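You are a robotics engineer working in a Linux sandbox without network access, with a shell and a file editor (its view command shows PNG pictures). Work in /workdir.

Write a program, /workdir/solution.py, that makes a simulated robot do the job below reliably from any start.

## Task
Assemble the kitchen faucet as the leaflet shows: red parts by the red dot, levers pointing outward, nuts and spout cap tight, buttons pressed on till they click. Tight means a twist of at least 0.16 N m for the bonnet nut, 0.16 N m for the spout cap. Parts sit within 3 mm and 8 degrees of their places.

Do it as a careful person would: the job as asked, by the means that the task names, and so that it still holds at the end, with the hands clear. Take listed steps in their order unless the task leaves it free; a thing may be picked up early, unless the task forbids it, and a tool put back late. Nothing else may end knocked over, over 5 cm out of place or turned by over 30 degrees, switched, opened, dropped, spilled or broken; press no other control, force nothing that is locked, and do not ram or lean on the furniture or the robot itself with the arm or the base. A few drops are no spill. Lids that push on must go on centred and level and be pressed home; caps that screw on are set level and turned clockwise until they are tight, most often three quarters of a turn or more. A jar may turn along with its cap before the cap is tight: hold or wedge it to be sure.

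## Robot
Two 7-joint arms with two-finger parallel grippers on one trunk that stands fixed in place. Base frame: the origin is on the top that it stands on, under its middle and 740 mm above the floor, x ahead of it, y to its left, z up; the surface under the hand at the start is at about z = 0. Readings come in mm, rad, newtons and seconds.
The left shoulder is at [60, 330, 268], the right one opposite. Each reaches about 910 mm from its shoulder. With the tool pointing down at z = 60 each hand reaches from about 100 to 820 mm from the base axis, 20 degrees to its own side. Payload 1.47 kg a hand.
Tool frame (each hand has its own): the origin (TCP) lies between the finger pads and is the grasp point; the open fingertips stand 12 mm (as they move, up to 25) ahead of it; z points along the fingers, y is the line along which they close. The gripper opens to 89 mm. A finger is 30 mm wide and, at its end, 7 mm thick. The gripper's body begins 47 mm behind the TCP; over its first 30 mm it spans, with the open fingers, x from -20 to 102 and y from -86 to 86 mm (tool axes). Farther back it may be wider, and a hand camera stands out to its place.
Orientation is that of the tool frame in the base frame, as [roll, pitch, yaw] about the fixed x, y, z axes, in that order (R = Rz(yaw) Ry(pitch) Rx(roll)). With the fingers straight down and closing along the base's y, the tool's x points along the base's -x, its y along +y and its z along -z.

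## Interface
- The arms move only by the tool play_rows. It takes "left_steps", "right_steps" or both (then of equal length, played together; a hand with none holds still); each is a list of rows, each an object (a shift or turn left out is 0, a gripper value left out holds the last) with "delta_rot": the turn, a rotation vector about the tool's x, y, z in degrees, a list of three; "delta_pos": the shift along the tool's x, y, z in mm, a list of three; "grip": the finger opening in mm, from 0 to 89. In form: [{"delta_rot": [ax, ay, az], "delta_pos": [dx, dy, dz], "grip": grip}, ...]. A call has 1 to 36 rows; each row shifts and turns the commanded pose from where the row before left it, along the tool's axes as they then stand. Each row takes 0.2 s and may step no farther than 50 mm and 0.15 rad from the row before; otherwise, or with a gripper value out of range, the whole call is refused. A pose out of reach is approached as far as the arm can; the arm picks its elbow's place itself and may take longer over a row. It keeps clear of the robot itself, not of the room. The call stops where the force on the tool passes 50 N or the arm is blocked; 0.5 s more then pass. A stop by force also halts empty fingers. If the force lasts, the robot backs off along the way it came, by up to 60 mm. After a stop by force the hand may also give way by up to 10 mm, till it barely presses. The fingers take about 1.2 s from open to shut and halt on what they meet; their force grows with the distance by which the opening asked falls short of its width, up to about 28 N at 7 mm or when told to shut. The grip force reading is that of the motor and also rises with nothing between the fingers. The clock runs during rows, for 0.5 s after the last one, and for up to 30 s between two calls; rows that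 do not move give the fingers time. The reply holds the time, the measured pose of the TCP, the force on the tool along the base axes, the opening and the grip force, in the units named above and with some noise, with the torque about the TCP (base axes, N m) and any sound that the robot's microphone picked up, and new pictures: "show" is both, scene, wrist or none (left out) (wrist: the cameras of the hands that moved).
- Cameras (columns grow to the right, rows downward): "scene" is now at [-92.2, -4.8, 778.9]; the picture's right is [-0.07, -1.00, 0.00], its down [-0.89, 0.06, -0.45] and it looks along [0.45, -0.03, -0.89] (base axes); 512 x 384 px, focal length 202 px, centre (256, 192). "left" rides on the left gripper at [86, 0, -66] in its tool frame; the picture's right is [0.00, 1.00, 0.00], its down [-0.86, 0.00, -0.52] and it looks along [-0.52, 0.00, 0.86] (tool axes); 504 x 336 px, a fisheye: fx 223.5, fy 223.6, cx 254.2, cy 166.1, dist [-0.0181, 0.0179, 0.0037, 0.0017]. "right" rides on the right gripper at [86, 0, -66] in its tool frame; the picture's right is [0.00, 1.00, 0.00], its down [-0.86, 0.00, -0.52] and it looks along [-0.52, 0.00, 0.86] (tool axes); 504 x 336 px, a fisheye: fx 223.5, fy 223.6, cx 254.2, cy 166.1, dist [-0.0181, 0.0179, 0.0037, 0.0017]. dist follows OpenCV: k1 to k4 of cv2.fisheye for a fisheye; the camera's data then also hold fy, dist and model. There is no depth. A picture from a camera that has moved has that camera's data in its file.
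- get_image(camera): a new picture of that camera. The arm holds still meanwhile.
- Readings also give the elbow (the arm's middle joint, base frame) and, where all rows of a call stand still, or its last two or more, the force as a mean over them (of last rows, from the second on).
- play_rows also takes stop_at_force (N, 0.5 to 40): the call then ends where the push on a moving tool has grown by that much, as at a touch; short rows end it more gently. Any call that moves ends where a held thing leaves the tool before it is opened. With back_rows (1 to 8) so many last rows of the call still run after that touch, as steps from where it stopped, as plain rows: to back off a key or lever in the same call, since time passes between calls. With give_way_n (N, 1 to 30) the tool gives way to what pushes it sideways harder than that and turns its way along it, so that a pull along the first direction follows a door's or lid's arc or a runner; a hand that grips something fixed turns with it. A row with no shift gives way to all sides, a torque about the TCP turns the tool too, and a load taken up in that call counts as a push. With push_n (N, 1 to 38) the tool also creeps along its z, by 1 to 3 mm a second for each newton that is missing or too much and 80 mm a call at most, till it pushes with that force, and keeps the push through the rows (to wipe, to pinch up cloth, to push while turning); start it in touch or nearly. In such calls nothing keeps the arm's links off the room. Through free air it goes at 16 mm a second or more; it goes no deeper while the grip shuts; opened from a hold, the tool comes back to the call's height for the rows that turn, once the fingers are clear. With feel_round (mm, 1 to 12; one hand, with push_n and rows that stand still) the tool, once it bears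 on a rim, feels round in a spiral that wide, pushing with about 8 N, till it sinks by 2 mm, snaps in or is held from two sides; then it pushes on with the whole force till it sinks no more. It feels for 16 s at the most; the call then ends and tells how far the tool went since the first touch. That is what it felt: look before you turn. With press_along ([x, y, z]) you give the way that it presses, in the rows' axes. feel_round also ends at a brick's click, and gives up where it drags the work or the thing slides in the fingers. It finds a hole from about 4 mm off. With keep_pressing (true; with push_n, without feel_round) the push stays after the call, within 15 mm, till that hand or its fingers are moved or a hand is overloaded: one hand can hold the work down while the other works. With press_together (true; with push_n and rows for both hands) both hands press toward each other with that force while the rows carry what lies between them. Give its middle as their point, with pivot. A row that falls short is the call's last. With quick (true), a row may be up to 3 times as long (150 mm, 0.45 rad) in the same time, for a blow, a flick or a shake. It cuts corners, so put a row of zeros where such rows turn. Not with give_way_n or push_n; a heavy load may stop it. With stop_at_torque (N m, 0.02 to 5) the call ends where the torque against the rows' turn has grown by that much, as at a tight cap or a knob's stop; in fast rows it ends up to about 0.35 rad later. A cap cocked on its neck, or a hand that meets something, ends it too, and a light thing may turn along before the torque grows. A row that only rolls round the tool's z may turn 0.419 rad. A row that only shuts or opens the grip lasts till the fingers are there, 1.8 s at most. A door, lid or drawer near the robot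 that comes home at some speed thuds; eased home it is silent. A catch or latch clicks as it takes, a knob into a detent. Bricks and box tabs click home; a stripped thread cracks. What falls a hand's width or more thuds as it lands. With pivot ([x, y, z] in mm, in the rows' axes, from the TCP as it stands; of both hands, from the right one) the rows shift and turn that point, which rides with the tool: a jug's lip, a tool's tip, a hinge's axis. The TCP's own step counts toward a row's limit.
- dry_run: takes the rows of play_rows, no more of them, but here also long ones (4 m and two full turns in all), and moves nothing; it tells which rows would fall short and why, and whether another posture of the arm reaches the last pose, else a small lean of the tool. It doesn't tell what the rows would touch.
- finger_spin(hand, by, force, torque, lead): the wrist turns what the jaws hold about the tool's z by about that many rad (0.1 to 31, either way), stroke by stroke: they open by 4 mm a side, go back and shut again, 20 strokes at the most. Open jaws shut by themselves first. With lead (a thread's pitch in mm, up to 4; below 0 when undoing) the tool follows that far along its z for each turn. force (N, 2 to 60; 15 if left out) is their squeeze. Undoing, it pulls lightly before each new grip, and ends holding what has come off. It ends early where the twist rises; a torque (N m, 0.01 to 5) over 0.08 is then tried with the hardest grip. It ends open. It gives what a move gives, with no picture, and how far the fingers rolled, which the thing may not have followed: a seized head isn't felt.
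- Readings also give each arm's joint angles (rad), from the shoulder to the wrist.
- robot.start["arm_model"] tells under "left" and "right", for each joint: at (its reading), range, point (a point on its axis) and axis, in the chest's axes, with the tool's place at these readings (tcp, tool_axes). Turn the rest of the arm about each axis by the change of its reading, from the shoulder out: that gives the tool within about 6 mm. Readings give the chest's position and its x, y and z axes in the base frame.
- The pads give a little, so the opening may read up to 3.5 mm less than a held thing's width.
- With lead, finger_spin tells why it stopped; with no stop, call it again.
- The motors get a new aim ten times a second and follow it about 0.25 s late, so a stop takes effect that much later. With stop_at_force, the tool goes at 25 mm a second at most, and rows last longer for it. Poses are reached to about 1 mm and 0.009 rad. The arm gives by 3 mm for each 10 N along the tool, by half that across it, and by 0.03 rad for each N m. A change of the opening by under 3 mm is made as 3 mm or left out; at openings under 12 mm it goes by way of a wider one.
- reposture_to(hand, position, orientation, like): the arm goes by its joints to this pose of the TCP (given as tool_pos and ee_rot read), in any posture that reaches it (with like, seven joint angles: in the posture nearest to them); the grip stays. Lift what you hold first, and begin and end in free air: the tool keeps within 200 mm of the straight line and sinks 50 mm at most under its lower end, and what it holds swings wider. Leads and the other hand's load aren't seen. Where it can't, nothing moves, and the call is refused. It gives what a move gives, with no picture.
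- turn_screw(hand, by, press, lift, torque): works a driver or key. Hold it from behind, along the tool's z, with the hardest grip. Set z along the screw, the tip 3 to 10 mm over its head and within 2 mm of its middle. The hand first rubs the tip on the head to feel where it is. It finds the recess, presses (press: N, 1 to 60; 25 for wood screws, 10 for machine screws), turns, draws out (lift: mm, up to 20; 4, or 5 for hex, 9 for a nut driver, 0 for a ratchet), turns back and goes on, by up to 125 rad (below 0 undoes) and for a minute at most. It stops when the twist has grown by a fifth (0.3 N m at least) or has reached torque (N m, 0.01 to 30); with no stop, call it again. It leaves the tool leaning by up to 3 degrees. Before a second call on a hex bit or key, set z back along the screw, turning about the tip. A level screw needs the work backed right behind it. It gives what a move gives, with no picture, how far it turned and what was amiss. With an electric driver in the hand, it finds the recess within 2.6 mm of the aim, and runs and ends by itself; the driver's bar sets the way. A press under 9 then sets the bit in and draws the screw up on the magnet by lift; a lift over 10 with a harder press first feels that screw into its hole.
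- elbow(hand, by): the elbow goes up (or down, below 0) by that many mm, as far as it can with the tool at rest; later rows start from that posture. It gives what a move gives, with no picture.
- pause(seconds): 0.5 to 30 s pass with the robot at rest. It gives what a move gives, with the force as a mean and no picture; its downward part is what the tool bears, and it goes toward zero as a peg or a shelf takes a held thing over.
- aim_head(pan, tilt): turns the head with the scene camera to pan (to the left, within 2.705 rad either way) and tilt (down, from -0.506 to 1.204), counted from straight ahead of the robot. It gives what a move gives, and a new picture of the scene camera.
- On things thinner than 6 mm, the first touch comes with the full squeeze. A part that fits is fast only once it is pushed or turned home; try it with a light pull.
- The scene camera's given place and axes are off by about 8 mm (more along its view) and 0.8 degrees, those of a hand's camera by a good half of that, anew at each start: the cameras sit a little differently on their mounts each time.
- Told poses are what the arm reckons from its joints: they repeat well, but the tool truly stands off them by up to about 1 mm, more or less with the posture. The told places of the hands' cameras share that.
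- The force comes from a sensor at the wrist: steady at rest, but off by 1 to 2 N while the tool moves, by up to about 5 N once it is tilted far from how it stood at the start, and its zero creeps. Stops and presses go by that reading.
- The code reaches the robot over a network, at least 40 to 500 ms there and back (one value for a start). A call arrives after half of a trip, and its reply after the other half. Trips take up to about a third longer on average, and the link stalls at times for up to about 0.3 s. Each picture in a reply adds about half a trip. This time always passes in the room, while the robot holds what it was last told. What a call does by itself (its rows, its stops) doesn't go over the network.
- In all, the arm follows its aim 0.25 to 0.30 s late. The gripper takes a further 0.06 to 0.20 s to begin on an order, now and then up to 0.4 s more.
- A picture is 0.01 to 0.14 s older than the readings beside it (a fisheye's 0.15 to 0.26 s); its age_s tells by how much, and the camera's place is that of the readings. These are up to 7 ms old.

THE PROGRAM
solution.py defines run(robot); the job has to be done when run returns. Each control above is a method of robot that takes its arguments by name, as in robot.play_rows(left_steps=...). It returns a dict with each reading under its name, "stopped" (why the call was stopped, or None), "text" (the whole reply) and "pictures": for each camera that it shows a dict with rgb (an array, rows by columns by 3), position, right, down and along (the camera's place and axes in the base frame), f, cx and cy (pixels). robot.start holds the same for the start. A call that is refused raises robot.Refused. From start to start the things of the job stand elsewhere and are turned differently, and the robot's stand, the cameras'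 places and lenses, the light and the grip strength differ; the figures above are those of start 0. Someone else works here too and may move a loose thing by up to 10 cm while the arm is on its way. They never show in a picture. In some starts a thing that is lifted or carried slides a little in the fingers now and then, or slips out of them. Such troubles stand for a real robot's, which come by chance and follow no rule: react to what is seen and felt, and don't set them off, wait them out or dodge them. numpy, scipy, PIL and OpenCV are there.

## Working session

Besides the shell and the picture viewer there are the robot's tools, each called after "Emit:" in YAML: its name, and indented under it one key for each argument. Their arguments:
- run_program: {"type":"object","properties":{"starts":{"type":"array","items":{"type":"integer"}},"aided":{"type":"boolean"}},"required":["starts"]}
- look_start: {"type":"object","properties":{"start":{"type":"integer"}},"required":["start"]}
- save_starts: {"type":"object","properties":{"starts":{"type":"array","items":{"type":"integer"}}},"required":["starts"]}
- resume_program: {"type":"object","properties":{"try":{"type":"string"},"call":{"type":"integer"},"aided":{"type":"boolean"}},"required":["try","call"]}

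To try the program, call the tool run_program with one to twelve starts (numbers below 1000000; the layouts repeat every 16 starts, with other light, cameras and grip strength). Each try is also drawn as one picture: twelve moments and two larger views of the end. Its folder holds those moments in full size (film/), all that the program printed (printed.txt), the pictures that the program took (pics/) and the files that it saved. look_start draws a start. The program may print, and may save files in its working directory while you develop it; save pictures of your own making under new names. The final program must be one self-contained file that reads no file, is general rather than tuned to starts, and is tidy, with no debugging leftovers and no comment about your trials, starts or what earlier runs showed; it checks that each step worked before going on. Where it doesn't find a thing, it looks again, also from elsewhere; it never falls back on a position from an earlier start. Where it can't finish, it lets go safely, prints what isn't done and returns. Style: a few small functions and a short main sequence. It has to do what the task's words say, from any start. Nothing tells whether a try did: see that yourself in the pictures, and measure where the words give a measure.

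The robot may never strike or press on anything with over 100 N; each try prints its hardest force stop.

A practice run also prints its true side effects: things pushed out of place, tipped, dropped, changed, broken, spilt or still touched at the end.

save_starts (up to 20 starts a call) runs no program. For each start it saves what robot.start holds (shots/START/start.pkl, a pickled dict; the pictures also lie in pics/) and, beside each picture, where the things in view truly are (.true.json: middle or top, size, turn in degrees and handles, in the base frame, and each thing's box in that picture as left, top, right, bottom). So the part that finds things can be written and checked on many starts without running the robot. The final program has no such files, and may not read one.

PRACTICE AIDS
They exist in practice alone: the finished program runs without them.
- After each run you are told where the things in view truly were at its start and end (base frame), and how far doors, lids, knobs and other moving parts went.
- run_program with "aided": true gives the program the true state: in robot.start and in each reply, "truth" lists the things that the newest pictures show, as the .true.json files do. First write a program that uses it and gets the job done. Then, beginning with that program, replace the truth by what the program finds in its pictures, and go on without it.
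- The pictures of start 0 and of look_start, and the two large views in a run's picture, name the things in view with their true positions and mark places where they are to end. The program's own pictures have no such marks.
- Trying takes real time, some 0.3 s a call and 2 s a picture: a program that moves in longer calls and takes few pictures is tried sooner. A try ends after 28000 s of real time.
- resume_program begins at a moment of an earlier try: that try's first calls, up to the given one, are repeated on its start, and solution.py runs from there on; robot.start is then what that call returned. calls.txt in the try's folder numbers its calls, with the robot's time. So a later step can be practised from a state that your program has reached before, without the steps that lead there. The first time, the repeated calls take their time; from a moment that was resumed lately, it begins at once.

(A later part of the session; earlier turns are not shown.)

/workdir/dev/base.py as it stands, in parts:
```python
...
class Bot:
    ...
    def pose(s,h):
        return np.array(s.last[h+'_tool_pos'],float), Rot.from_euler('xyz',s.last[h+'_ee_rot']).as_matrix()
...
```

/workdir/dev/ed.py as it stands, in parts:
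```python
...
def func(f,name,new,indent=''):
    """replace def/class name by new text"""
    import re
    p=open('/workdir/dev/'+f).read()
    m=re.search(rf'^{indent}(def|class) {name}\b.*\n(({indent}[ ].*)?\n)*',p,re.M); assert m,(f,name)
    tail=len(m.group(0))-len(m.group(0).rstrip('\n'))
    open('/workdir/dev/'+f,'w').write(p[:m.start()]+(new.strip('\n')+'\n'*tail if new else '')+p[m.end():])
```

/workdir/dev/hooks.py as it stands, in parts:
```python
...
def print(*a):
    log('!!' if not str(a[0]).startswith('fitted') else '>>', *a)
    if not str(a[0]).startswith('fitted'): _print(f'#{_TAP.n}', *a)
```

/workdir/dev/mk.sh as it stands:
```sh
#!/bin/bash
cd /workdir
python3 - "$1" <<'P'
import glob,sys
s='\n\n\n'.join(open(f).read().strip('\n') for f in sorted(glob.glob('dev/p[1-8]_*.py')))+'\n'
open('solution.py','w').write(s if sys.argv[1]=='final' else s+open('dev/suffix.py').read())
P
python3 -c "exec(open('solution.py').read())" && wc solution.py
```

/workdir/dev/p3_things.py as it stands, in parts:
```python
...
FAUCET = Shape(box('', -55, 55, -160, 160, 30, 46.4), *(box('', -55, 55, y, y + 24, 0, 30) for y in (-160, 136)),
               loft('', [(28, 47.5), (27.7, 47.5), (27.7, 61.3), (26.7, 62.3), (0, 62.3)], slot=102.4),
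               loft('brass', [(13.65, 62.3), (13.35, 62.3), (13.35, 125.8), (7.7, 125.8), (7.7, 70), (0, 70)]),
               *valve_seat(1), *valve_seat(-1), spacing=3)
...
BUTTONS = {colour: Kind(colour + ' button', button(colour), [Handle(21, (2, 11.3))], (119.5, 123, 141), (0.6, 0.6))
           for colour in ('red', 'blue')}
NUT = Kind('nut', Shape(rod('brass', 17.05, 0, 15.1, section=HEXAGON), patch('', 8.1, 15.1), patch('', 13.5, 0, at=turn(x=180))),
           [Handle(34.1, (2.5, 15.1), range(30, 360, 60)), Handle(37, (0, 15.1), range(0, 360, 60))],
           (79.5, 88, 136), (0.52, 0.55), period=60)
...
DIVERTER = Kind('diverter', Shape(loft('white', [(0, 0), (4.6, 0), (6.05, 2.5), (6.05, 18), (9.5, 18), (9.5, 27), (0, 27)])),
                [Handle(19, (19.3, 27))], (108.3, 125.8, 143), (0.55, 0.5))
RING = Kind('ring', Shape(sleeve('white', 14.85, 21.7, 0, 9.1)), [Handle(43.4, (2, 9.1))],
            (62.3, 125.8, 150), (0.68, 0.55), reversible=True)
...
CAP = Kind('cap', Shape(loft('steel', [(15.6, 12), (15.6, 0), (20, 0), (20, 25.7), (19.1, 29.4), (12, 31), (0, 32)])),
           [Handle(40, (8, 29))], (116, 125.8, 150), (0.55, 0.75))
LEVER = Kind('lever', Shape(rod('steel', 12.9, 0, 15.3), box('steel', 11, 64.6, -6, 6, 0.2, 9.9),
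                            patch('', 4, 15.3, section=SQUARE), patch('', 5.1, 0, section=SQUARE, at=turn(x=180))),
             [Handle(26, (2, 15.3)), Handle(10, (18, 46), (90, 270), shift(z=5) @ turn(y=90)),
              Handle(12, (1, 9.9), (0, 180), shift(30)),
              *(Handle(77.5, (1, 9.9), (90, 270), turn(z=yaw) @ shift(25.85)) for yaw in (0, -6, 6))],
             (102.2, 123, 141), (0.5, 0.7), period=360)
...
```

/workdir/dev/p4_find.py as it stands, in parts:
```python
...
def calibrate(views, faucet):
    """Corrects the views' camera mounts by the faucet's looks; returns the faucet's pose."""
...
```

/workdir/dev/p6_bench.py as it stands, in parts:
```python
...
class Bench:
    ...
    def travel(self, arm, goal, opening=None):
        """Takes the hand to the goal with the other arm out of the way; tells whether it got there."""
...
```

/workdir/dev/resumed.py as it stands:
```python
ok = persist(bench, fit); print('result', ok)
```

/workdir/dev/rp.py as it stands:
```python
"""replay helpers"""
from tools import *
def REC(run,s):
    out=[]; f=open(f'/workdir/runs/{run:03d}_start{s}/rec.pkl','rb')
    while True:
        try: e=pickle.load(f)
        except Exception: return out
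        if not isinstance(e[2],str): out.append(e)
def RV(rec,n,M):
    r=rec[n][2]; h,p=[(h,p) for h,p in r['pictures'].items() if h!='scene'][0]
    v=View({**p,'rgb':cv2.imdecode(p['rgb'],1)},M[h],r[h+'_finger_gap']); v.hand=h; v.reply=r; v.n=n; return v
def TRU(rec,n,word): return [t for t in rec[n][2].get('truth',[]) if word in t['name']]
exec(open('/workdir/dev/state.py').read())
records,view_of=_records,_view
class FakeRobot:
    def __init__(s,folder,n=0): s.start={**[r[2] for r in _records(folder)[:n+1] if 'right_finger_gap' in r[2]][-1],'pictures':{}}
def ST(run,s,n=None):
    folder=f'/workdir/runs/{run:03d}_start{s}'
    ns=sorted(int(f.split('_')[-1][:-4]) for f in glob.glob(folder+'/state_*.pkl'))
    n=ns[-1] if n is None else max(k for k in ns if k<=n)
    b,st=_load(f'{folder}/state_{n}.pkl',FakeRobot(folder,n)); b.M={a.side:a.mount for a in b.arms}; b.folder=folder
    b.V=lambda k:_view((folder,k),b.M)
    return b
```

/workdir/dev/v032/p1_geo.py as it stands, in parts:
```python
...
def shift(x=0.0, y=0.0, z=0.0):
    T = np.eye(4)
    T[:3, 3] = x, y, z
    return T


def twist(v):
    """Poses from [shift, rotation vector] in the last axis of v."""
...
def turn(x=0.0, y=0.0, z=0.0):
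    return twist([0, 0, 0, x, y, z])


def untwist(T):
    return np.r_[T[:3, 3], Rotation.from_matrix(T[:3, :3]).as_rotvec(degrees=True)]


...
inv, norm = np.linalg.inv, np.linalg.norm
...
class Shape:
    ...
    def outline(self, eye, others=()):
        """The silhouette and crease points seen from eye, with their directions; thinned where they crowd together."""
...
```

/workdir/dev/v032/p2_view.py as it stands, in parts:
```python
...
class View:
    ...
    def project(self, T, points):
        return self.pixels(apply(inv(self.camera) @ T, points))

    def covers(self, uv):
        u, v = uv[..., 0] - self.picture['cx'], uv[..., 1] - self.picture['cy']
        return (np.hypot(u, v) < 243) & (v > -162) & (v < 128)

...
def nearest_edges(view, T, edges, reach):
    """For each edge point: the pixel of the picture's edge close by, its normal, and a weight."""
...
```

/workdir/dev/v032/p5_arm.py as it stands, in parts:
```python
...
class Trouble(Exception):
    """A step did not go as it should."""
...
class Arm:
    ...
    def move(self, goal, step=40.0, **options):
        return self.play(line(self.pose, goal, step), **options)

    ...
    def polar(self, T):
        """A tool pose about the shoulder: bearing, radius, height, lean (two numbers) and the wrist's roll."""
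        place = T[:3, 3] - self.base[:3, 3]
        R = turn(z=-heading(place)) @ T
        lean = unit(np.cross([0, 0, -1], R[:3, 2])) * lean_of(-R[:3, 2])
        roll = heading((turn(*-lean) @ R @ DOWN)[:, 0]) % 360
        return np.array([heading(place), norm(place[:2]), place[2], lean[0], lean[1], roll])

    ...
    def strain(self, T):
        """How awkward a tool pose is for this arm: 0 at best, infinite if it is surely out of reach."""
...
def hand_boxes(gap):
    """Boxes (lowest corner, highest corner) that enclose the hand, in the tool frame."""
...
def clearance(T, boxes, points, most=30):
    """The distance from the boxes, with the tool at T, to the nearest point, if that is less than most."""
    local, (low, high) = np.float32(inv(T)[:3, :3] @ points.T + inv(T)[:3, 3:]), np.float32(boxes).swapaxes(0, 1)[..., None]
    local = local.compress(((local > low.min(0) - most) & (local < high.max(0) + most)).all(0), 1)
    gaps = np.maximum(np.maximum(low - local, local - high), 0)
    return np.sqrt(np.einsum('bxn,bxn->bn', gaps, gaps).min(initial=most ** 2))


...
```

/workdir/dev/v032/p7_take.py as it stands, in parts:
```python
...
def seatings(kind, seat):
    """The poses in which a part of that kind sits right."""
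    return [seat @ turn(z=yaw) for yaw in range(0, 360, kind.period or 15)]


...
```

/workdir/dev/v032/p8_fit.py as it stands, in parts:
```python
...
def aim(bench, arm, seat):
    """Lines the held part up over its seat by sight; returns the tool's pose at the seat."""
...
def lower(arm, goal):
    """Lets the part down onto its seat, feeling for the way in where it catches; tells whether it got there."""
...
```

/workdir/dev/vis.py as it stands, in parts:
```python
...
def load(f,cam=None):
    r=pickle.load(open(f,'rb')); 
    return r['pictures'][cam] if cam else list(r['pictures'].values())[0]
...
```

```bash
cd /workdir/dev; for s in 4000 4002 4006 4001; do echo == $s; grep -E "= (study_faucet|find_faucet|sight)" ../runs/032_start$s/log.txt | cut -c1-210 | head -18; done; cat state.py
```

```text
== 4000
  = find_faucet [8.7s] [399.7 -49.5   0.    0.    0.    0. ]
  = study_faucet [4.1s] [399.9 -49.4   0.    0.    0.    0.1] red 1 mounts [array([-0. ,  3.1,  1.7, -0. , -0.5, -0.2]), array([-1.2,  4.9, -9.9,  0.4,  0. , -0.3])]
  = sight [0.2s] red cartridge at [474.9 135.6  30. ] yaw 135 lean 0 truth [476.0, 135.0, 30.0] yaw 133.0 tilt 0 err [-1.1  0.6  0. ] merit 0.57
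  = sight [0.2s] red cartridge at [474.7 135.4  30. ] yaw 135 lean 0 truth [476.0, 135.0, 30.0] yaw 133.0 tilt 0 err [-1.3  0.4  0. ] merit 0.64
  = sight [0.1s] blue cartridge at [488.4 -52.9  30. ] yaw 163 lean 0 truth [489.0, -53.0, 30.0] yaw -104.0 tilt 0 err [-0.6  0.1  0. ] merit 0.63
  = sight [0.2s] blue cartridge at [488.5 -53.2  30. ] yaw 166 lean 0 truth [489.0, -53.0, 30.0] yaw -104.0 tilt 0 err [-0.5 -0.2  0. ] merit 0.64
  = sight [0.1s] nut at [298.9  64.8   7.6] yaw 24 lean 0 truth [299.0, 65.0, 8.0] yaw 24.0 tilt 0 err [-0.1 -0.2 -0.4] merit 0.83
  = sight [0.1s] nut at [172.4   3.8   7.6] yaw 31 lean 0 truth [173.0, 4.0, 8.0] yaw -149.0 tilt 0 err [-0.6 -0.2 -0.4] merit 0.82
  = sight [0.2s] bell at [503.9 253.2  20. ] yaw 2 lean 0 truth [506.0, 253.0, 20.0] yaw 169.0 tilt 0 err [-2.1  0.2 -0. ] merit 0.61
  = sight [0.1s] bell at [498.3 149.2  20. ] yaw -0 lean 0 truth [499.0, 150.0, 20.0] yaw 163.0 tilt 0 err [-0.7 -0.8 -0. ] merit 0.61
  = sight [0.1s] bell at [266.2 303.   20. ] yaw -0 lean 0 truth [268.0, 302.0, 20.0] yaw 67.0 tilt 0 err [-1.8  1.  -0. ] merit 0.62
  = sight [0.1s] bell at [199.9  87.7  20. ] yaw -0 lean 0 truth [201.0, 86.0, 20.0] yaw 7.0 tilt 0 err [-1.1  1.7 -0. ] merit 0.66
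  = sight [0.1s] diverter at [416.9 362.2  13.5] yaw -0 lean 0 truth [419.0, 362.0, 14.0] yaw -9.0 tilt 0 err [-2.1  0.2 -0.5] merit 0.70
  = sight [0.1s] ring at [339.9 343.4   4.6] yaw -0 lean 0 truth [342.0, 343.0, 5.0] yaw 91.0 tilt 0 err [-2.1  0.4 -0.4] merit 0.88
  = sight [0.2s] lever at [ 145.4 -169.5    7.7] yaw -169 lean 0 truth [145.0, -169.0, 8.0] yaw -169.0 tilt 0 err [ 0.4 -0.5 -0.3] merit 0.74
  = sight [0.4s] spout at [ 374.2 -396.    28.1] yaw 55 lean 15 truth [375.0, -396.0, 29.0] yaw 144.0 tilt 15 err [-0.8 -0.  -0.9] merit 0.76
  = sight [0.1s] cap at [ 338.3 -264.    16. ] yaw 0 lean 0 truth [339.0, -264.0, 16.0] yaw 27.0 tilt 0 err [-0.7  0.  -0. ] merit 0.69
  = sight [0.4s] lever at [ 184.5 -110.2    7.7] yaw -5 lean 0 truth [186.0, -110.0, 8.0] yaw -4.0 tilt 0 err [-1.5 -0.2 -0.3] merit 0.76
== 4002
  = find_faucet [8.5s] [ 400.9 -150.3    0.     0.     0.    -0.1]
  = study_faucet [4.4s] [ 401.2 -149.5    0.     0.     0.    -0. ] red 1 mounts [array([-0.7,  0.9,  3. , -0.6,  0. , -0.1]), array([-1.1,  0.5, -0.1, -0.1, -0.9,  0.1])]
  = sight [0.2s] red cartridge at [137.8 124.2  30. ] yaw 42 lean 0 truth [137.0, 124.0, 30.0] yaw -140.0 tilt 0 err [0.8 0.2 0. ] merit 0.59
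  = sight [0.1s] red cartridge at [137.5 124.8  30. ] yaw 47 lean 0 truth [137.0, 124.0, 30.0] yaw -140.0 tilt 0 err [0.5 0.8 0. ] merit 0.62
  = sight [0.2s] blue cartridge at [334.9  68.8  30. ] yaw -175 lean 0 truth [334.0, 67.0, 30.0] yaw -176.0 tilt 0 err [0.9 1.8 0. ] merit 0.55
  = sight [0.2s] blue cartridge at [335.   68.7  30. ] yaw -177 lean 0 truth [334.0, 67.0, 30.0] yaw -176.0 tilt 0 err [ 1.   1.7 -0. ] merit 0.53
  = sight [0.1s] nut at [ 209.4 -132.2    7.6] yaw 33 lean 0 truth [208.0, -133.0, 8.0] yaw -27.0 tilt 0 err [ 1.4  0.8 -0.4] merit 0.83
  = sight [0.1s] nut at [189.6  -9.9   7.6] yaw -3 lean 0 truth [189.0, -11.0, 8.0] yaw -3.0 tilt 0 err [ 0.6  1.1 -0.4] merit 0.82
  = sight [0.1s] bell at [307.8 169.7  20. ] yaw 0 lean 0 truth [307.0, 170.0, 20.0] yaw -58.0 tilt 0 err [ 0.8 -0.3 -0. ] merit 0.62
  = sight [0.1s] bell at [127.5 -87.2  20. ] yaw -0 lean 0 truth [127.0, -88.0, 20.0] yaw -140.0 tilt 0 err [ 0.5  0.8 -0. ] merit 0.58
  = sight [0.1s] diverter at [271.7  52.6  13.5] yaw 0 lean 0 truth [271.0, 51.0, 14.0] yaw 156.0 tilt 0 err [ 0.7  1.6 -0.5] merit 0.70
  = sight [0.2s] ring at [314.4 262.8   4.6] yaw -0 lean 0 truth [314.0, 262.0, 5.0] yaw 26.0 tilt 0 err [ 0.4  0.8 -0.4] merit 0.88
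  = sight [0.1s] blue button at [ 240.9 -340.9    6.5] yaw 0 lean 0 truth [239.0, -341.0, 6.0] yaw 51.0 tilt 0 err [1.9 0.1 0.5] merit 0.77
  = sight [0.1s] cap at [ 325.9 -162.1   16. ] yaw -0 lean 0 truth [326.0, -162.0, 16.0] yaw 157.0 tilt 0 err [-0.1 -0.1 -0. ] merit 0.75
  = sight [0.4s] spout at [ 344.5 -516.6   22.8] yaw -129 lean 23 truth [343.0, -517.0, 25.0] yaw -43.0 tilt 23 err [ 1.5  0.4 -2.2] merit 0.74
  = sight [0.1s] cap at [201.1  86.3  15.9] yaw 120 lean 0 truth [200.0, 87.0, 16.0] yaw -82.0 tilt 0 err [ 1.1 -0.7 -0.1] merit 0.73
  = sight [0.3s] lever at [ 498.3 -304.3    7.7] yaw 100 lean 0 truth [496.0, -304.0, 8.0] yaw 101.0 tilt 0 err [ 2.3 -0.3 -0.3] merit 0.76
  = sight [0.2s] lever at [ 105.5 -453.6    7.7] yaw -140 lean 0 truth [103.0, -453.0, 8.0] yaw -140.0 tilt 0 err [ 2.5 -0.6 -0.3] merit 0.74
== 4006
  = find_faucet [8.1s] [400.1 -50.2   0.    0.    0.   -0.1]
  = study_faucet [5.1s] [400.9 -49.9   0.    0.    0.   -0. ] red 1 mounts [array([-2.4, -7. ,  2.3, -0.2,  0.3, -0.4]), array([ 1.7, -0. ,  1.8, -0.2, -0.2,  0.3])]
  = sight [0.2s] red cartridge at [483.5  21.4  30. ] yaw 153 lean 0 truth [483.0, 21.0, 30.0] yaw -26.0 tilt 0 err [ 0.5  0.4 -0. ] merit 0.60
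  = sight [0.1s] red cartridge at [483.7  21.5  30. ] yaw 150 lean 0 truth [483.0, 21.0, 30.0] yaw -26.0 tilt 0 err [ 0.7  0.5 -0. ] merit 0.60
  = sight [0.1s] blue cartridge at [487.8 271.   30. ] yaw 97 lean 0 truth [487.0, 270.0, 30.0] yaw -169.0 tilt 0 err [ 0.8  1.  -0. ] merit 0.63
  = sight [0.1s] blue cartridge at [488.  271.3  30. ] yaw 106 lean 0 truth [487.0, 270.0, 30.0] yaw -169.0 tilt 0 err [ 1.   1.3 -0. ] merit 0.63
  = sight [0.1s] nut at [300.   27.4   7.6] yaw 34 lean 0 truth [299.0, 27.0, 8.0] yaw -86.0 tilt 0 err [ 1.   0.4 -0.4] merit 0.83
  = sight [0.1s] nut at [206.5 336.1   7.6] yaw 27 lean 0 truth [205.0, 336.0, 8.0] yaw 27.0 tilt 0 err [ 1.5  0.1 -0.4] merit 0.77
  = sight [0.1s] nut at [238.8 116.7   5.8] yaw -49 lean 2 truth [239.0, 116.0, 8.0] yaw -50.0 tilt 0 err [-0.2  0.7 -2.2] merit 0.85
  = sight [0.1s] nut at [240.7 113.7   6.3] yaw -50 lean 0 truth [240.0, 114.0, 8.0] yaw -51.0 tilt 0 err [ 0.7 -0.3 -1.7] merit 0.83
  = sight [0.1s] bell at [267.5 -84.2  20. ] yaw -0 lean 0 truth [266.0, -84.0, 20.0] yaw -112.0 tilt 0 err [ 1.5 -0.2 -0. ] merit 0.59
  = sight [0.1s] bell at [325.4 153.8  20. ] yaw -0 lean 0 truth [325.0, 153.0, 20.0] yaw 16.0 tilt 0 err [ 0.4  0.8 -0. ] merit 0.57
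  = sight [0.1s] diverter at [358.2 350.9  13.5] yaw 0 lean 0 truth [357.0, 350.0, 14.0] yaw 46.0 tilt 0 err [ 1.2  0.9 -0.5] merit 0.70
  = sight [0.2s] ring at [105.8  61.1   4.6] yaw -0 lean 0 truth [105.0, 62.0, 5.0] yaw 103.0 tilt 0 err [ 0.8 -0.9 -0.4] merit 0.87
  = sight [0.1s] red button at [ 182.5 -193.8    6.5] yaw 0 lean 0 truth [181.0, -194.0, 6.0] yaw 8.0 tilt 0 err [1.5 0.2 0.5] merit 0.78
  = sight [0.4s] spout at [ 492.3 -380.9   30.3] yaw -23 lean 25 truth [495.0, -382.0, 31.0] yaw 64.0 tilt 25 err [-2.7  1.1 -0.7] merit 0.72
  = sight [0.1s] cap at [ 315.8 -301.9   16. ] yaw 0 lean 0 truth [315.0, -301.0, 16.0] yaw 176.0 tilt 0 err [ 0.8 -0.9 -0. ] merit 0.74
  = sight [0.2s] lever at [ 331.7 -392.5    7.7] yaw 59 lean 0 truth [331.0, -393.0, 8.0] yaw 59.0 tilt 0 err [ 0.7  0.5 -0.3] merit 0.79
== 4001
  = find_faucet [7.9s] [400.3 -49.7   0.    0.    0.   -0. ]
  = study_faucet [3.4s] [400.3 -50.2   0.    0.    0.   -0.1] red 1 mounts [array([ 0.3,  5.1,  1.4,  0. ,  0.3, -0.5]), array([ 1.8, -2.6, -3.5,  0.1,  0.2,  0.1])]
  = sight [0.2s] red cartridge at [ 309.7 -157.2   30. ] yaw 4 lean 0 truth [310.0, -158.0, 30.0] yaw -86.0 tilt 0 err [-0.3  0.8  0. ] merit 0.61
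  = sight [0.2s] blue cartridge at [246.4 203.5  30. ] yaw -160 lean 0 truth [246.0, 204.0, 30.0] yaw -160.0 tilt 0 err [ 0.4 -0.5 -0. ] merit 0.49
  = sight [0.1s] blue cartridge at [246.6 204.1  30. ] yaw -156 lean 0 truth [246.0, 204.0, 30.0] yaw -160.0 tilt 0 err [ 0.6  0.1 -0. ] merit 0.54
  = sight [0.1s] nut at [225.  111.3   7.6] yaw 8 lean 0 truth [224.0, 112.0, 8.0] yaw 129.0 tilt 0 err [ 1.  -0.7 -0.4] merit 0.81
  = sight [0.1s] nut at [ 67.9 102.4   7.6] yaw 14 lean 0 truth [67.0, 103.0, 8.0] yaw -165.0 tilt 0 err [ 0.9 -0.6 -0.4] merit 0.79
  = sight [0.1s] bell at [205.9 -15.4  20. ] yaw 0 lean 0 truth [205.0, -16.0, 20.0] yaw 155.0 tilt 0 err [ 0.9  0.6 -0. ] merit 0.65
  = sight [0.1s] bell at [243.3 309.9  20. ] yaw -0 lean 0 truth [242.0, 310.0, 20.0] yaw -61.0 tilt 0 err [ 1.3 -0.1 -0. ] merit 0.56
  = sight [0.1s] bell at [200.5  88.1  19.8] yaw -60 lean 0 truth [200.0, 88.0, 20.0] yaw -121.0 tilt 0 err [ 0.5  0.1 -0.2] merit 0.63
  = sight [0.1s] diverter at [302.8 196.2  13.5] yaw 0 lean 0 truth [302.0, 197.0, 14.0] yaw -35.0 tilt 0 err [ 0.8 -0.8 -0.5] merit 0.67
  = sight [0.1s] ring at [344.1 317.6   4.6] yaw -0 lean 0 truth [343.0, 318.0, 5.0] yaw 97.0 tilt 0 err [ 1.1 -0.4 -0.4] merit 0.85
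  = sight [0.4s] spout at [ 508.3 -385.9   22.5] yaw 86 lean 20 truth [509.0, -385.0, 24.0] yaw 174.0 tilt 20 err [-0.7 -0.9 -1.5] merit 0.71
  = sight [0.1s] cap at [ 286.8 -258.5   16. ] yaw 0 lean 0 truth [286.0, -259.0, 16.0] yaw -167.0 tilt 0 err [ 0.8  0.5 -0. ] merit 0.71
  = sight [0.2s] lever at [ 523.3 -375.2    7.7] yaw -99 lean 0 truth [523.0, -376.0, 8.0] yaw -99.0 tilt 0 err [ 0.3  0.8 -0.3] merit 0.75
  = sight [0.2s] lever at [ 311.9 -407.9    7.7] yaw -81 lean 0 truth [312.0, -409.0, 8.0] yaw -81.0 tilt 0 err [-0.1  1.1 -0.3] merit 0.79
  = sight [0.1s] red button at [ 132.  -192.     6.5] yaw -0 lean 0 truth [132.0, -192.0, 6.0] yaw -57.0 tilt 0 err [0.  0.  0.5] merit 0.78
  = sight [0.1s] red button at [ 302.2 -470.3    7. ] yaw -90 lean 0 truth [302.0, -470.0, 6.0] yaw -147.0 tilt 0 err [ 0.2 -0.3  1. ] merit 0.78
import io as _io, glob as _gl, pickle as _pk, os as _os
def _consts():
    C = dict(FAUCET=FAUCET, RACK=RACK, STAND=STAND, LEAFLET=LEAFLET, TRUNK=TRUNK)
    for k, _ in STEPS: C[k.name] = k; C[k.name + '.shape'] = k.shape
    return C


def _dump(bench):
    names = {id(v): k for k, v in _consts().items()}
    def th(t): return None if t is None else (names.get(id(t.shape)) or vars(t.shape), t.pose, t.kind and t.kind.name, {'views': [v.source for v in t.views]})
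    st = dict(time=_TAP.last['time_s'], n=_TAP.n, step=[len(STEPS) - len(bench.todo)], mounts={a.side: a.mount for a in bench.arms}, bias={a.side: a.bias for a in bench.arms},
              faucet=th(bench.faucet), fixtures=[th(t) for t in bench.fixtures], parts=[th(t) for t in bench.parts], views=[v.source for v in bench.views],
              home=getattr(bench, 'home', None), red=bench.red_side, fitted=[(k.name, s, T) for (k, s), T in bench.fitted.items()], unsure=[th(t) for t in bench.unsure if t not in bench.parts], doubt=[bench.parts.index(t) for t in bench.unsure if t in bench.parts])
    _pk.dump(st, open(f'state_{_TAP.n}.pkl', 'wb'))


def _records(folder, cache={}):
    if folder not in cache:
        out, f = [], open(folder + '/rec.pkl', 'rb')
        while True:
            try: e = _pk.load(f)
            except Exception: break
            if not isinstance(e[2], str): out.append(e)
        cache[folder] = out
    return cache[folder]


def _view(source, mounts):
    r = _records(source[0])[source[1]][2]
    h, p = [(h, p) for h, p in r['pictures'].items() if h != 'scene'][0]
    v = View({**p, 'rgb': cv2.imdecode(p['rgb'], 1)}, mounts[h], r[h + '_finger_gap'])
    v.source, v.hand, v.reply, v.n = source, h, r, source[1]
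    return v


def _load(path, robot):
    st, C = _pk.load(open(path, 'rb')), _consts()
    bench = Bench(robot); cache = {}
    def view(s):
        if s not in cache: cache[s] = _view(s, {a.side: a.mount for a in bench.arms})
        return cache[s]
    def th(t):
        if isinstance(t[0], str): shape = C[t[0]]
        else: shape = Shape.__new__(Shape); vars(shape).update(t[0])
        return Thing(shape, t[1], t[2] and C[t[2]], [view(s) for s in t[3].get('views', [])])
    for a in bench.arms:
        a.mount[:], a.bias = st['mounts'][a.side], st['bias'][a.side]
        a.read({**robot.start, 'pictures': {}})
    bench.faucet, bench.fixtures, bench.parts = th(st['faucet']), [th(t) for t in st['fixtures']], [th(t) for t in st['parts']]
    bench.views = [view(s) for s in st['views']]
    bench.fitted = {(C[k], s): T for k, s, T in st.get('fitted', [])}
    bench.red_side, bench.todo = st.get('red', 1), list(STEPS[(st['step'] or [0])[0]:])
    bench.unsure = [th(t) for t in st.get('unsure', [])] + [bench.parts[i] for i in st.get('doubt', [])]
    bench.home = st.get('home') or _os.path.dirname(path)
    first = _pk.load(open(min(_gl.glob(bench.home + '/state_*.pkl'), key=lambda f: int(f.split('_')[-1][:-4])), 'rb'))
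    parts = [th(t) for t in first['parts']]
    ks = [k for k, r in enumerate(_records(bench.home)[:80]) if r[1].get('show') == 'wrist'][:14]
    bench.bare = [view((bench.home, k)).without([p.faces for p in parts]) for k in ks]
    return bench, st


def _resume(robot):
    path = open('/workdir/dev/resume.txt').read().strip()
    bench, st = _load(path, robot)
    log('resumed', path, st['time'], robot.start['time_s'])
    exec(open('/workdir/dev/resumed.py').read(), globals(), dict(bench=bench))
```

```bash
cd /workdir/dev; cat > t64.py <<'E'
from rp import *
import sys
def BA(things,views,M,reaches=(3,2,1.5)):
    hands=list(M)
    for reach in reaches:
        obs=[]
        for g,t in enumerate(things):
            for v in views:
                if not v.covers(v.project(shift(*t.middle),np.zeros((1,3))))[0] and t.shape is not FAUCET: continue
                others=[o.faces for o in things if o is not t and norm(o.middle-t.middle)<250]
                e=v.outline(t.shape,t.pose,others)
                if len(e)>20: obs.append((g,v,e,nearest_edges(v,t.pose,e,reach)))
        base={h:M[h].copy() for h in hands}
        def poses(x): return [t.pose@shift(*3*x[12+3*g:14+3*g])@turn(z=x[14+3*g]) for g,t in enumerate(things)]
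        def f(x):
            Ts=poses(x); out=[x]
            for i,h in enumerate(hands): M[h][:]=base[h]@twist(x[6*i:6*i+6]*[3,3,3,.5,.5,.5])
            for g,v,e,(uv,n,w) in obs:
                m=((v.project(Ts[g],e[:,0])-uv)*n).sum(1)
                out.append(m*np.sqrt(w/(1+abs(m)*4/reach)**1.5))
            return np.concatenate(out)
        x=least_squares(f,np.zeros(12+3*len(things)),max_nfev=10).x; f(x)
        for t,T in zip(things,poses(x)): t.pose=T
for s in map(int,sys.argv[1:]):
    b=ST(32,s,0 or min(int(f.split('_')[-1][:-4]) for f in glob.glob(f'/workdir/runs/032_start{s}/state_*.pkl')))
    print(s,len(b.views),{h:untwist(m) for h,m in b.M.items()})
    t=time.time(); F=calibrate(b.views,b.faucet.pose); print(' again',{h:untwist(m) for h,m in b.M.items()},untwist(F)[:2])
    b.faucet.pose=F
    things=[b.faucet]+[p for p in b.parts if p.kind in (NUT,RING,LEVER,DIVERTER,*BUTTONS.values())]
    BA(things,b.views,b.M); print(' joint',{h:untwist(m) for h,m in b.M.items()},untwist(b.faucet.pose)[:2],time.time()-t)
E
python3 t64.py 4006 4000 4002 4001
```

```text
4006 22 {'right': array([-2.37, -6.99,  2.26, -0.2 ,  0.27, -0.37]), 'left': array([ 1.71, -0.03,  1.83, -0.17, -0.22,  0.3 ])}
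 again {'right': array([-2.24, -7.2 ,  2.21, -0.23,  0.26, -0.37]), 'left': array([ 1.69, -0.05,  1.83, -0.16, -0.22,  0.3 ])} [400.98 -49.89]
 joint {'right': array([-2.04, -7.08,  2.36, -0.21,  0.23, -0.39]), 'left': array([ 2.01,  0.1 ,  1.66, -0.14, -0.28,  0.3 ])} [400.94 -49.92] 16.846619367599487
4000 22 {'right': array([-0.03,  3.13,  1.72, -0.03, -0.51, -0.22]), 'left': array([-1.23,  4.89, -9.86,  0.36,  0.01, -0.32])}
 again {'right': array([-0.01,  3.13,  1.72, -0.03, -0.51, -0.22]), 'left': array([-1.24,  5.  , -9.81,  0.39,  0.02, -0.31])} [399.93 -49.43]
 joint {'right': array([ 0.12,  2.78,  1.7 , -0.12, -0.54, -0.18]), 'left': array([-1.38,  4.41, -9.85,  0.24,  0.05, -0.35])} [399.91 -49.46] 18.607096672058105
4002 22 {'right': array([-0.69,  0.87,  2.96, -0.56,  0.01, -0.08]), 'left': array([-1.11,  0.51, -0.1 , -0.15, -0.88,  0.08])}
 again {'right': array([-0.71,  0.81,  2.95, -0.57,  0.01, -0.08]), 'left': array([-1.11,  0.52, -0.1 , -0.15, -0.88,  0.08])} [ 401.17 -149.52]
 joint {'right': array([-0.59,  1.24,  2.95, -0.51, -0.01, -0.11]), 'left': array([-1.27,  0.68,  0.01, -0.13, -0.83,  0.12])} [ 401.02 -149.57] 17.89347791671753
4001 22 {'right': array([ 0.28,  5.11,  1.36,  0.03,  0.32, -0.55]), 'left': array([ 1.76, -2.59, -3.55,  0.11,  0.22,  0.13])}
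 again {'right': array([ 0.25,  5.15,  1.37,  0.04,  0.33, -0.55]), 'left': array([ 1.76, -2.62, -3.56,  0.11,  0.22,  0.13])} [400.35 -50.17]
 joint {'right': array([ 0.34,  5.47,  1.35,  0.12,  0.31, -0.59]), 'left': array([ 1.71, -2.27, -3.46,  0.19,  0.25,  0.14])} [400.33 -50.14] 17.80498433113098
```

```bash
cd /workdir/dev; python3 - <<'E'
from ed import *
func('p8_fit.py','insert','''
def bring(bench, arm, seat):
    """Carries the held part over its seat; returns the way to sit in it that the hand is turned for."""
    kind, points = arm.load.kind, bench.points(bench.faucet)

    def tool(T):
        return bench.faucet.pose @ T @ inv(arm.held)

    def cost(T):
        return arm.strain(tool(T)) + abs(arm.polar(tool(T))[5] - 290) / 5 * (kind in (NUT, CAP))

    for T in sorted(seatings(kind, seat), key=cost):
        if (cost(T) < np.inf and clearance(tool(T), hand_boxes(kind.width + 14), points) > 8
                and bench.travel(arm, shift(z=kind.clear - kind.seated) @ tool(T))):
            return T
    raise Trouble(f'no way to bring the {kind.name} to its seat')


def insert(bench, arm, seat):
    """Sets the held part in its seat; a keyed one that does not go in is tried a quarter turn further round."""
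    kind = arm.load.kind
    for _ in range(3):
        goal = aim(bench, arm, bring(bench, arm, seat))
        if lower(arm, goal):
            return
        arm.move(shift(z=kind.clear - kind.seated + goal[2, 3] - arm.pose[2, 3]) @ arm.pose, 10)
        arm.held = arm.held @ turn(z=90 * (kind.period == 180))
    raise Trouble(f'the {kind.name} does not go in')
''')
E
./mk.sh; cat exper.py; cat resumed.py; cat resume.txt; cat lg sm
```

```text
 1725 10637 83086 solution.py
def _startno(): return int(_os.getcwd().split('start')[-1])


def _experiment():
    """starts 3000-3999: the harness opens the fingers in mid-carry now and then, to exercise the recovery"""
    if not 3000 <= _startno() < 4000:
        return None
    rng, done, play = np.random.default_rng(_startno()), set(), Arm.play
    odds = {BELL: 0.6, LEVER: 0.3, SPOUT: 0.3, CAP: 0.5, NUT: 0.3, RING: 0.3, DIVERTER: 0.25}

    def dropping(arm, poses, grip=None, **options):
        f = _sys._getframe(1)
        if arm.load and f.f_code.co_name == 'travel' and len(poses) > 8:
            b = f.f_locals['self']; key = len(b.todo)
            if key not in done:
                done.add(key)
                if rng.random() < odds.get(arm.load.kind, 0.2):
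                    poses = poses[:36]; k = int(rng.integers(1, len(poses) - 1)); part, arm.load = arm.load, None
                    rows = arm.rows(poses[:k + 3]); gap = arm.gap
                    for r in rows[k:]: r['grip'] = float(gap + 8)
                    arm.call('play_rows', **{arm.side + '_steps': rows})
                    part.pose = arm.pose @ arm.held
                    arm.look(); log('   FAKE DROP', _say(part.kind, part.pose))
                    arm.grip(gap - 14)
                    raise Trouble(f'FAKE drop of the {part.kind.name}')
        return play(arm, poses, grip, **options)
    Arm.play = dropping
    return None
ok = persist(bench, fit); print('result', ok)
/workdir/runs/030_start3011/state_325.pkl
#!/bin/bash
# usage: lg run start [grep -v pattern]
cat /workdir/runs/$1_start$2/log.txt | grep -v -E "survey>|>park|study_faucet>" | cut -c1-${3:-230}
#!/bin/bash
# usage: sm run start from-pattern to-pattern [width]
awk "/$3/{f=1} /$4/{if(f)exit} f" /workdir/runs/$1_start$2/log.txt | awk '/= search/{print; c=0; next} /^      /{if(c++<1)print; next} {print}' | grep -E "^(  =|      |!!|====|>>)|squeeze" | grep -v -E "unwind|find_fix|= fit |obstacle.*None|= aim" | sed -E 's/ \[[0-9.]+s\]//; s/ +/ /g' | cut -c1-${5:-200}
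```

Emit:
run_program:
  starts: [4008,4009,4010,4011,4012,4013,4014,4015]
  aided: true

```text
start 4008: the program ran to its end; ended at 1315 s after 640 calls; force stops 0; side effects: none; picture: runs/033_start4008/film.png
truly, at the start (base frame, mm): hot cartridge middle [270.0, -54.0, 30.0], turned 57.0 degrees; bell cover middle [283.0, -122.0, 20.0], turned 82.0 degrees; lever handle middle [112.0, -453.0, 8.0], turned -9.0 degrees; cold cartridge middle [283.0, 181.0, 30.0], turned 117.0 degrees; bell cover middle [518.0, 126.0, 20.0], turned -7.0 degrees; lever handle middle [340.0, -584.0, 8.0], turned -32.0 degrees; spray diverter middle [344.0, 129.0, 14.0], turned 164.0 degrees; bearing ring middle [334.0, 270.0, 5.0], turned -178.0 degrees; swivel spout middle [505.0, -537.0, 24.0], turned 169.0 degrees; bonnet nut middle [261.0, 48.0, 8.0], turned 132.0 degrees; hot button middle [216.0, -417.0, 6.0], turned 123.0 degrees; bonnet nut middle [162.0, 205.0, 8.0], turned -122.0 degrees; cold button middle [270.0, -223.0, 6.0], turned 115.0 degrees; spout cap middle [288.0, -394.0, 16.0], turned 70.0 degrees; leaflet middle [621.0, -175.0, 133.0], turned -84.0 degrees
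truly, at the end (base frame, mm): hot cartridge middle [400.0, -48.0, 93.0], turned 90.0 degrees; bell cover middle [400.0, -49.0, 82.0], turned 87.0 degrees; lever handle middle [400.0, -279.0, 110.0], turned -89.0 degrees; cold cartridge middle [400.0, -252.0, 93.0], turned 91.0 degrees; bell cover middle [400.0, -252.0, 82.0], turned -38.0 degrees; lever handle middle [400.0, -22.0, 110.0], turned 90.0 degrees; spray diverter middle [400.0, -150.0, 122.0], turned 133.0 degrees; bearing ring middle [401.0, -150.0, 67.0], turned 135.0 degrees; swivel spout middle [330.0, -150.0, 114.0], turned -91.0 degrees; hot button middle [400.0, -48.0, 125.0], turned 168.0 degrees; cold button middle [400.0, -252.0, 125.0], turned -170.0 degrees; spout cap middle [400.0, -150.0, 128.0], turned -128.0 degrees
#147 the nut has slipped out
#225 the nut has slipped out
#640 cpu 231 mem 352 calls 640

start 4009: the program ran to its end; ended at 1288 s after 569 calls; force stops 0; side effects: none; picture: runs/033_start4009/film.png
truly, at the start (base frame, mm): hot cartridge middle [333.0, 330.0, 30.0], turned 18.0 degrees; bell cover middle [322.0, 74.0, 20.0], turned 12.0 degrees; lever handle middle [241.0, -571.0, 8.0], turned 17.0 degrees; cold cartridge middle [91.0, 109.0, 30.0], turned -166.0 degrees; bell cover middle [283.0, 163.0, 20.0], turned -137.0 degrees; lever handle middle [237.0, -286.0, 8.0], turned 27.0 degrees; spray diverter middle [327.0, -1.0, 14.0], turned -33.0 degrees; bearing ring middle [555.0, 269.0, 5.0], turned -49.0 degrees; swivel spout middle [443.0, -446.0, 25.0], turned -77.0 degrees; bonnet nut middle [187.0, -120.0, 8.0], turned 20.0 degrees; hot button middle [273.0, -466.0, 6.0], turned 123.0 degrees; bonnet nut middle [188.0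, 155.0, 8.0], turned 13.0 degrees; cold button middle [281.0, -370.0, 6.0], turned 131.0 degrees; spout cap middle [275.0, -175.0, 16.0], turned 156.0 degrees; leaflet middle [588.0, -120.0, 133.0], turned -89.0 degrees
truly, at the end (base frame, mm): hot cartridge middle [400.0, -48.0, 93.0], turned -90.0 degrees; bell cover middle [400.0, -48.0, 82.0], turned 12.0 degrees; lever handle middle [401.0, -279.0, 110.0], turned -89.0 degrees; bell cover middle [400.0, -253.0, 82.0], turned -153.0 degrees; lever handle middle [400.0, -22.0, 110.0], turned 90.0 degrees; swivel spout middle [330.0, -150.0, 114.0], turned -91.0 degrees; hot button middle [400.0, -48.0, 125.0], turned -147.0 degrees; cold button middle [400.0, -252.0, 125.0], turned 145.0 degrees; spout cap middle [400.0, -150.0, 128.0], turned -98.0 degrees
#569 cpu 194 mem 351 calls 569

start 4010: the program ran to its end; ended at 1431 s after 680 calls; force stops 0; side effects: none; picture: runs/033_start4010/film.png
truly, at the start (base frame, mm): hot cartridge middle [323.0, -130.0, 30.0], turned 80.0 degrees; bell cover middle [309.0, -55.0, 20.0], turned 62.0 degrees; lever handle middle [294.0, 27.0, 8.0], turned -174.0 degrees; cold cartridge middle [418.0, 144.0, 30.0], turned -128.0 degrees; bell cover middle [553.0, 231.0, 20.0], turned 38.0 degrees; lever handle middle [330.0, -372.0, 8.0], turned 5.0 degrees; spray diverter middle [177.0, 181.0, 14.0], turned -94.0 degrees; bearing ring middle [248.0, 318.0, 5.0], turned -69.0 degrees; swivel spout middle [345.0, -363.0, 24.0], turned 155.0 degrees; bonnet nut middle [251.0, 135.0, 8.0], turned -90.0 degrees; hot button middle [262.0, -393.0, 6.0], turned 153.0 degrees; bonnet nut middle [325.0, 222.0, 8.0], turned 151.0 degrees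; cold button middle [249.0, -284.0, 6.0], turned -117.0 degrees; spout cap middle [296.0, -185.0, 16.0], turned 158.0 degrees; leaflet middle [639.0, -115.0, 133.0], turned -91.0 degrees
truly, at the end (base frame, mm): hot cartridge middle [400.0, 52.0, 93.0], turned 90.0 degrees; bell cover middle [400.0, 51.0, 82.0], turned -179.0 degrees; lever handle middle [401.0, 78.0, 109.0], turned 90.0 degrees; cold cartridge middle [400.0, -152.0, 93.0], turned -91.0 degrees; bell cover middle [400.0, -152.0, 82.0], turned -9.0 degrees; lever handle middle [400.0, -179.0, 110.0], turned -91.0 degrees; bearing ring middle [401.0, -51.0, 67.0], turned -117.0 degrees; swivel spout middle [330.0, -50.0, 114.0], turned -91.0 degrees; hot button middle [400.0, 52.0, 125.0], turned -160.0 degrees; cold button middle [400.0, -152.0, 125.0], turned -108.0 degrees; spout cap middle [400.0, -50.0, 128.0], turned -79.0 degrees
#418 the fingers have no proper hold on the cap
#680 cpu 216 mem 373 calls 680

start 4011: the program ran to its end; ended at 1926 s after 803 calls; force stops 0; side effects: none; picture: runs/033_start4011/film.png
truly, at the start (base frame, mm): hot cartridge middle [296.0, -75.0, 30.0], turned 113.0 degrees; bell cover middle [277.0, 57.0, 20.0], turned 13.0 degrees; lever handle middle [216.0, -83.0, 8.0], turned -101.0 degrees; cold cartridge middle [523.0, 288.0, 30.0], turned -135.0 degrees; bell cover middle [189.0, 268.0, 20.0], turned -112.0 degrees; lever handle middle [279.0, -281.0, 8.0], turned -94.0 degrees; spray diverter middle [498.0, 20.0, 14.0], turned 136.0 degrees; bearing ring middle [259.0, 378.0, 5.0], turned -118.0 degrees; swivel spout middle [443.0, -435.0, 22.0], turned -132.0 degrees; bonnet nut middle [135.0, 92.0, 8.0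], turned 135.0 degrees; hot button middle [144.0, -229.0, 6.0], turned -49.0 degrees; bonnet nut middle [239.0, 186.0, 8.0], turned 179.0 degrees; cold button middle [300.0, -25.0, 6.0], turned 59.0 degrees; spout cap middle [345.0, -286.0, 16.0], turned 168.0 degrees; leaflet middle [673.0, -75.0, 133.0], turned -90.0 degrees
truly, at the end (base frame, mm): bell cover middle [400.0, 51.0, 82.0], turned 13.0 degrees; lever handle middle [400.0, -178.0, 110.0], turned -89.0 degrees; bell cover middle [401.0, -153.0, 82.0], turned 166.0 degrees; lever handle middle [400.0, 78.0, 110.0], turned 90.0 degrees; bearing ring middle [401.0, -50.0, 67.0], turned -169.0 degrees; swivel spout middle [330.0, -50.0, 114.0], turned -91.0 degrees; hot button middle [400.0, 52.0, 125.0], turned -133.0 degrees; cold button middle [400.0, -152.0, 125.0], turned -3.0 degrees; spout cap middle [400.0, -50.0, 128.0], turned -43.0 degrees
#283 the bell has slipped out
#704 the red button has slipped out
#803 cpu 533 mem 382 calls 803

start 4012: the program ran to its end; ended at 1406 s after 661 calls; force stops 0; side effects: none; picture: runs/033_start4012/film.png
truly, at the start (base frame, mm): hot cartridge middle [294.0, 249.0, 30.0], turned 63.0 degrees; bell cover middle [283.0, 133.0, 20.0], turned 44.0 degrees; lever handle middle [184.0, -306.0, 8.0], turned -66.0 degrees; cold cartridge middle [146.0, 179.0, 30.0], turned -77.0 degrees; bell cover middle [180.0, -169.0, 20.0], turned 92.0 degrees; lever handle middle [291.0, -594.0, 8.0], turned 87.0 degrees; spray diverter middle [463.0, -52.0, 14.0], turned 37.0 degrees; bearing ring middle [110.0, 51.0, 5.0], turned -8.0 degrees; swivel spout middle [444.0, -559.0, 29.0], turned -121.0 degrees; bonnet nut middle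 [259.0, -2.0, 8.0], turned -169.0 degrees; hot button middle [181.0, -481.0, 6.0], turned 117.0 degrees; bonnet nut middle [161.0, -18.0, 8.0], turned 71.0 degrees; cold button middle [231.0, -422.0, 6.0], turned 47.0 degrees; spout cap middle [295.0, -460.0, 16.0], turned -50.0 degrees; leaflet middle [597.0, -156.0, 133.0], turned -92.0 degrees
truly, at the end (base frame, mm): hot cartridge middle [350.0, -98.0, 93.0], turned 90.0 degrees; bell cover middle [350.0, -302.0, 82.0], turned -15.0 degrees; lever handle middle [350.0, -72.0, 110.0], turned 90.0 degrees; cold cartridge middle [350.0, -302.0, 93.0], turned -90.0 degrees; bell cover middle [350.0, -99.0, 82.0], turned 91.0 degrees; lever handle middle [350.0, -329.0, 110.0], turned -90.0 degrees; spray diverter middle [351.0, -200.0, 122.0], turned 21.0 degrees; bearing ring middle [351.0, -201.0, 67.0], turned -55.0 degrees; swivel spout middle [280.0, -199.0, 114.0], turned -92.0 degrees; hot button middle [350.0, -98.0, 125.0], turned -173.0 degrees; cold button middle [350.0, -302.0, 125.0], turned 77.0 degrees; spout cap middle [350.0, -200.0, 128.0], turned 117.0 degrees
#661 cpu 246 mem 361 calls 661

start 4013: the program ran to its end; ended at 1426 s after 678 calls; force stops 0; side effects: none; picture: runs/033_start4013/film.png
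truly, at the start (base frame, mm): hot cartridge middle [203.0, -112.0, 30.0], turned 114.0 degrees; bell cover middle [53.0, -101.0, 20.0], turned 134.0 degrees; lever handle middle [477.0, -439.0, 8.0], turned 0.0 degrees; cold cartridge middle [183.0, 314.0, 30.0], turned -27.0 degrees; bell cover middle [410.0, 167.0, 20.0], turned 103.0 degrees; lever handle middle [163.0, -246.0, 8.0], turned 41.0 degrees; spray diverter middle [405.0, -82.0, 14.0], turned -136.0 degrees; bearing ring middle [190.0, -56.0, 5.0], turned 78.0 degrees; swivel spout middle [338.0, -430.0, 55.0], turned -10.0 degrees; bonnet nut middle [86.0, 113.0, 8.0], turned 135.0 degrees; hot button middle [195.0, -343.0, 6.0], turned -12.0 degrees; bonnet nut middle [86.0, -5.0, 8.0], turned 111.0 degrees; cold button middle [148.0, -143.0, 6.0], turned 65.0 degrees; spout cap middle [251.0, -314.0, 16.0], turned 51.0 degrees; leaflet middle [553.0, -137.0, 133.0], turned -85.0 degrees
truly, at the end (base frame, mm): hot cartridge middle [300.0, 2.0, 93.0], turned 89.0 degrees; bell cover middle [300.0, -202.0, 82.0], turned -151.0 degrees; lever handle middle [300.0, 29.0, 110.0], turned 89.0 degrees; cold cartridge middle [300.0, -202.0, 93.0], turned -90.0 degrees; bell cover middle [300.0, 2.0, 82.0], turned 58.0 degrees; lever handle middle [300.0, -229.0, 110.0], turned -90.0 degrees; spray diverter middle [300.0, -100.0, 122.0], turned -137.0 degrees; bearing ring middle [301.0, -100.0, 67.0], turned 118.0 degrees; swivel spout middle [230.0, -100.0, 114.0], turned -91.0 degrees; hot button middle [300.0, 2.0, 125.0], turned 65.0 degrees; bonnet nut middle [300.0, -202.0, 82.0], turned 117.0 degrees; cold button middle [300.0, -202.0, 125.0], turned -4.0 degrees; spout cap middle [300.0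, -100.0, 128.0], turned -128.0 degrees
#678 cpu 274 mem 357 calls 678

start 4014: the program ran to its end; ended at 2166 s after 943 calls; force stops 0; side effects: none; picture: runs/033_start4014/film.png
truly, at the start (base frame, mm): hot cartridge middle [488.0, 244.0, 30.0], turned -19.0 degrees; bell cover middle [322.0, 295.0, 20.0], turned 63.0 degrees; lever handle middle [145.0, -45.0, 8.0], turned 147.0 degrees; cold cartridge middle [387.0, 229.0, 30.0], turned -94.0 degrees; bell cover middle [238.0, 15.0, 20.0], turned -77.0 degrees; lever handle middle [334.0, -8.0, 8.0], turned -82.0 degrees; spray diverter middle [302.0, 124.0, 14.0], turned 23.0 degrees; bearing ring middle [89.0, 106.0, 5.0], turned -21.0 degrees; swivel spout middle [503.0, -328.0, 43.0], turned -131.0 degrees; bonnet nut middle [191.0, 234.0, 8.0], turned 140.0 degrees; hot button middle [264.0, -275.0, 6.0], turned 74.0 degrees; bonnet nut middle [200.0, 311.0, 8.0], turned 60.0 degrees; cold button middle [241.0, -328.0, 6.0], turned -143.0 degrees; spout cap middle [318.0, -225.0, 16.0], turned -104.0 degrees; leaflet middle [617.0, -15.0, 133.0], turned -86.0 degrees
truly, at the end (base frame, mm): bell cover middle [400.0, -102.0, 82.0], turned 75.0 degrees; lever handle middle [400.0, -129.0, 109.0], turned -90.0 degrees; cold cartridge middle [400.0, -102.0, 93.0], turned -90.0 degrees; bell cover middle [401.0, 102.0, 82.0], turned -32.0 degrees; lever handle middle [400.0, 128.0, 110.0], turned 90.0 degrees; bearing ring middle [401.0, -1.0, 67.0], turned 7.0 degrees; swivel spout middle [330.0, 0.0, 114.0], turned -91.0 degrees; hot button middle [400.0, 102.0, 125.0], turned 29.0 degrees; cold button middle [400.0, -102.0, 125.0], turned -19.0 degrees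; spout cap middle [400.0, 0.0, 128.0], turned 15.0 degrees
#231 the nut has not come down its thread
#325 the nut has not come down its thread
#404 the bell has slipped out
#462 the bell does not go in
#491 the bell has slipped out
#520 the bell has slipped out
#570 the bell has slipped out
#943 cpu 634 mem 354 calls 943

start 4015: the program ran to its end; ended at 1354 s after 649 calls; force stops 0; side effects: none; picture: runs/033_start4015/film.png
truly, at the start (base frame, mm): hot cartridge middle [512.0, 136.0, 30.0], turned -11.0 degrees; bell cover middle [339.0, 114.0, 20.0], turned -37.0 degrees; lever handle middle [284.0, -223.0, 8.0], turned -22.0 degrees; cold cartridge middle [460.0, 302.0, 30.0], turned -94.0 degrees; bell cover middle [483.0, 75.0, 20.0], turned -85.0 degrees; lever handle middle [99.0, -511.0, 8.0], turned -127.0 degrees; spray diverter middle [310.0, -83.0, 14.0], turned -45.0 degrees; bearing ring middle [252.0, 134.0, 5.0], turned 124.0 degrees; swivel spout middle [487.0, -556.0, 24.0], turned -51.0 degrees; bonnet nut middle [203.0, -46.0, 8.0], turned 88.0 degrees; hot button middle [187.0, -353.0, 6.0], turned -162.0 degrees; bonnet nut middle [118.0, 50.0, 8.0], turned 82.0 degrees; cold button middle [148.0, -254.0, 6.0], turned -86.0 degrees; spout cap middle [308.0, -380.0, 16.0], turned -125.0 degrees; leaflet middle [661.0, -94.0, 133.0], turned -94.0 degrees
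truly, at the end (base frame, mm): hot cartridge middle [400.0, -48.0, 93.0], turned -91.0 degrees; bell cover middle [400.0, -252.0, 82.0], turned -67.0 degrees; lever handle middle [400.0, -22.0, 109.0], turned 89.0 degrees; cold cartridge middle [400.0, -252.0, 93.0], turned -89.0 degrees; bell cover middle [400.0, -49.0, 82.0], turned -100.0 degrees; lever handle middle [400.0, -279.0, 109.0], turned -90.0 degrees; spray diverter middle [400.0, -150.0, 122.0], turned -15.0 degrees; bearing ring middle [401.0, -150.0, 67.0], turned 107.0 degrees; swivel spout middle [330.0, -150.0, 114.0], turned -91.0 degrees; cold button middle [400.0, -252.0, 125.0], turned -130.0 degrees; spout cap middle [400.0, -150.0, 128.0], turned 28.0 degrees
#261 the bell is not where it was
#649 cpu 253 mem 361 calls 649
```

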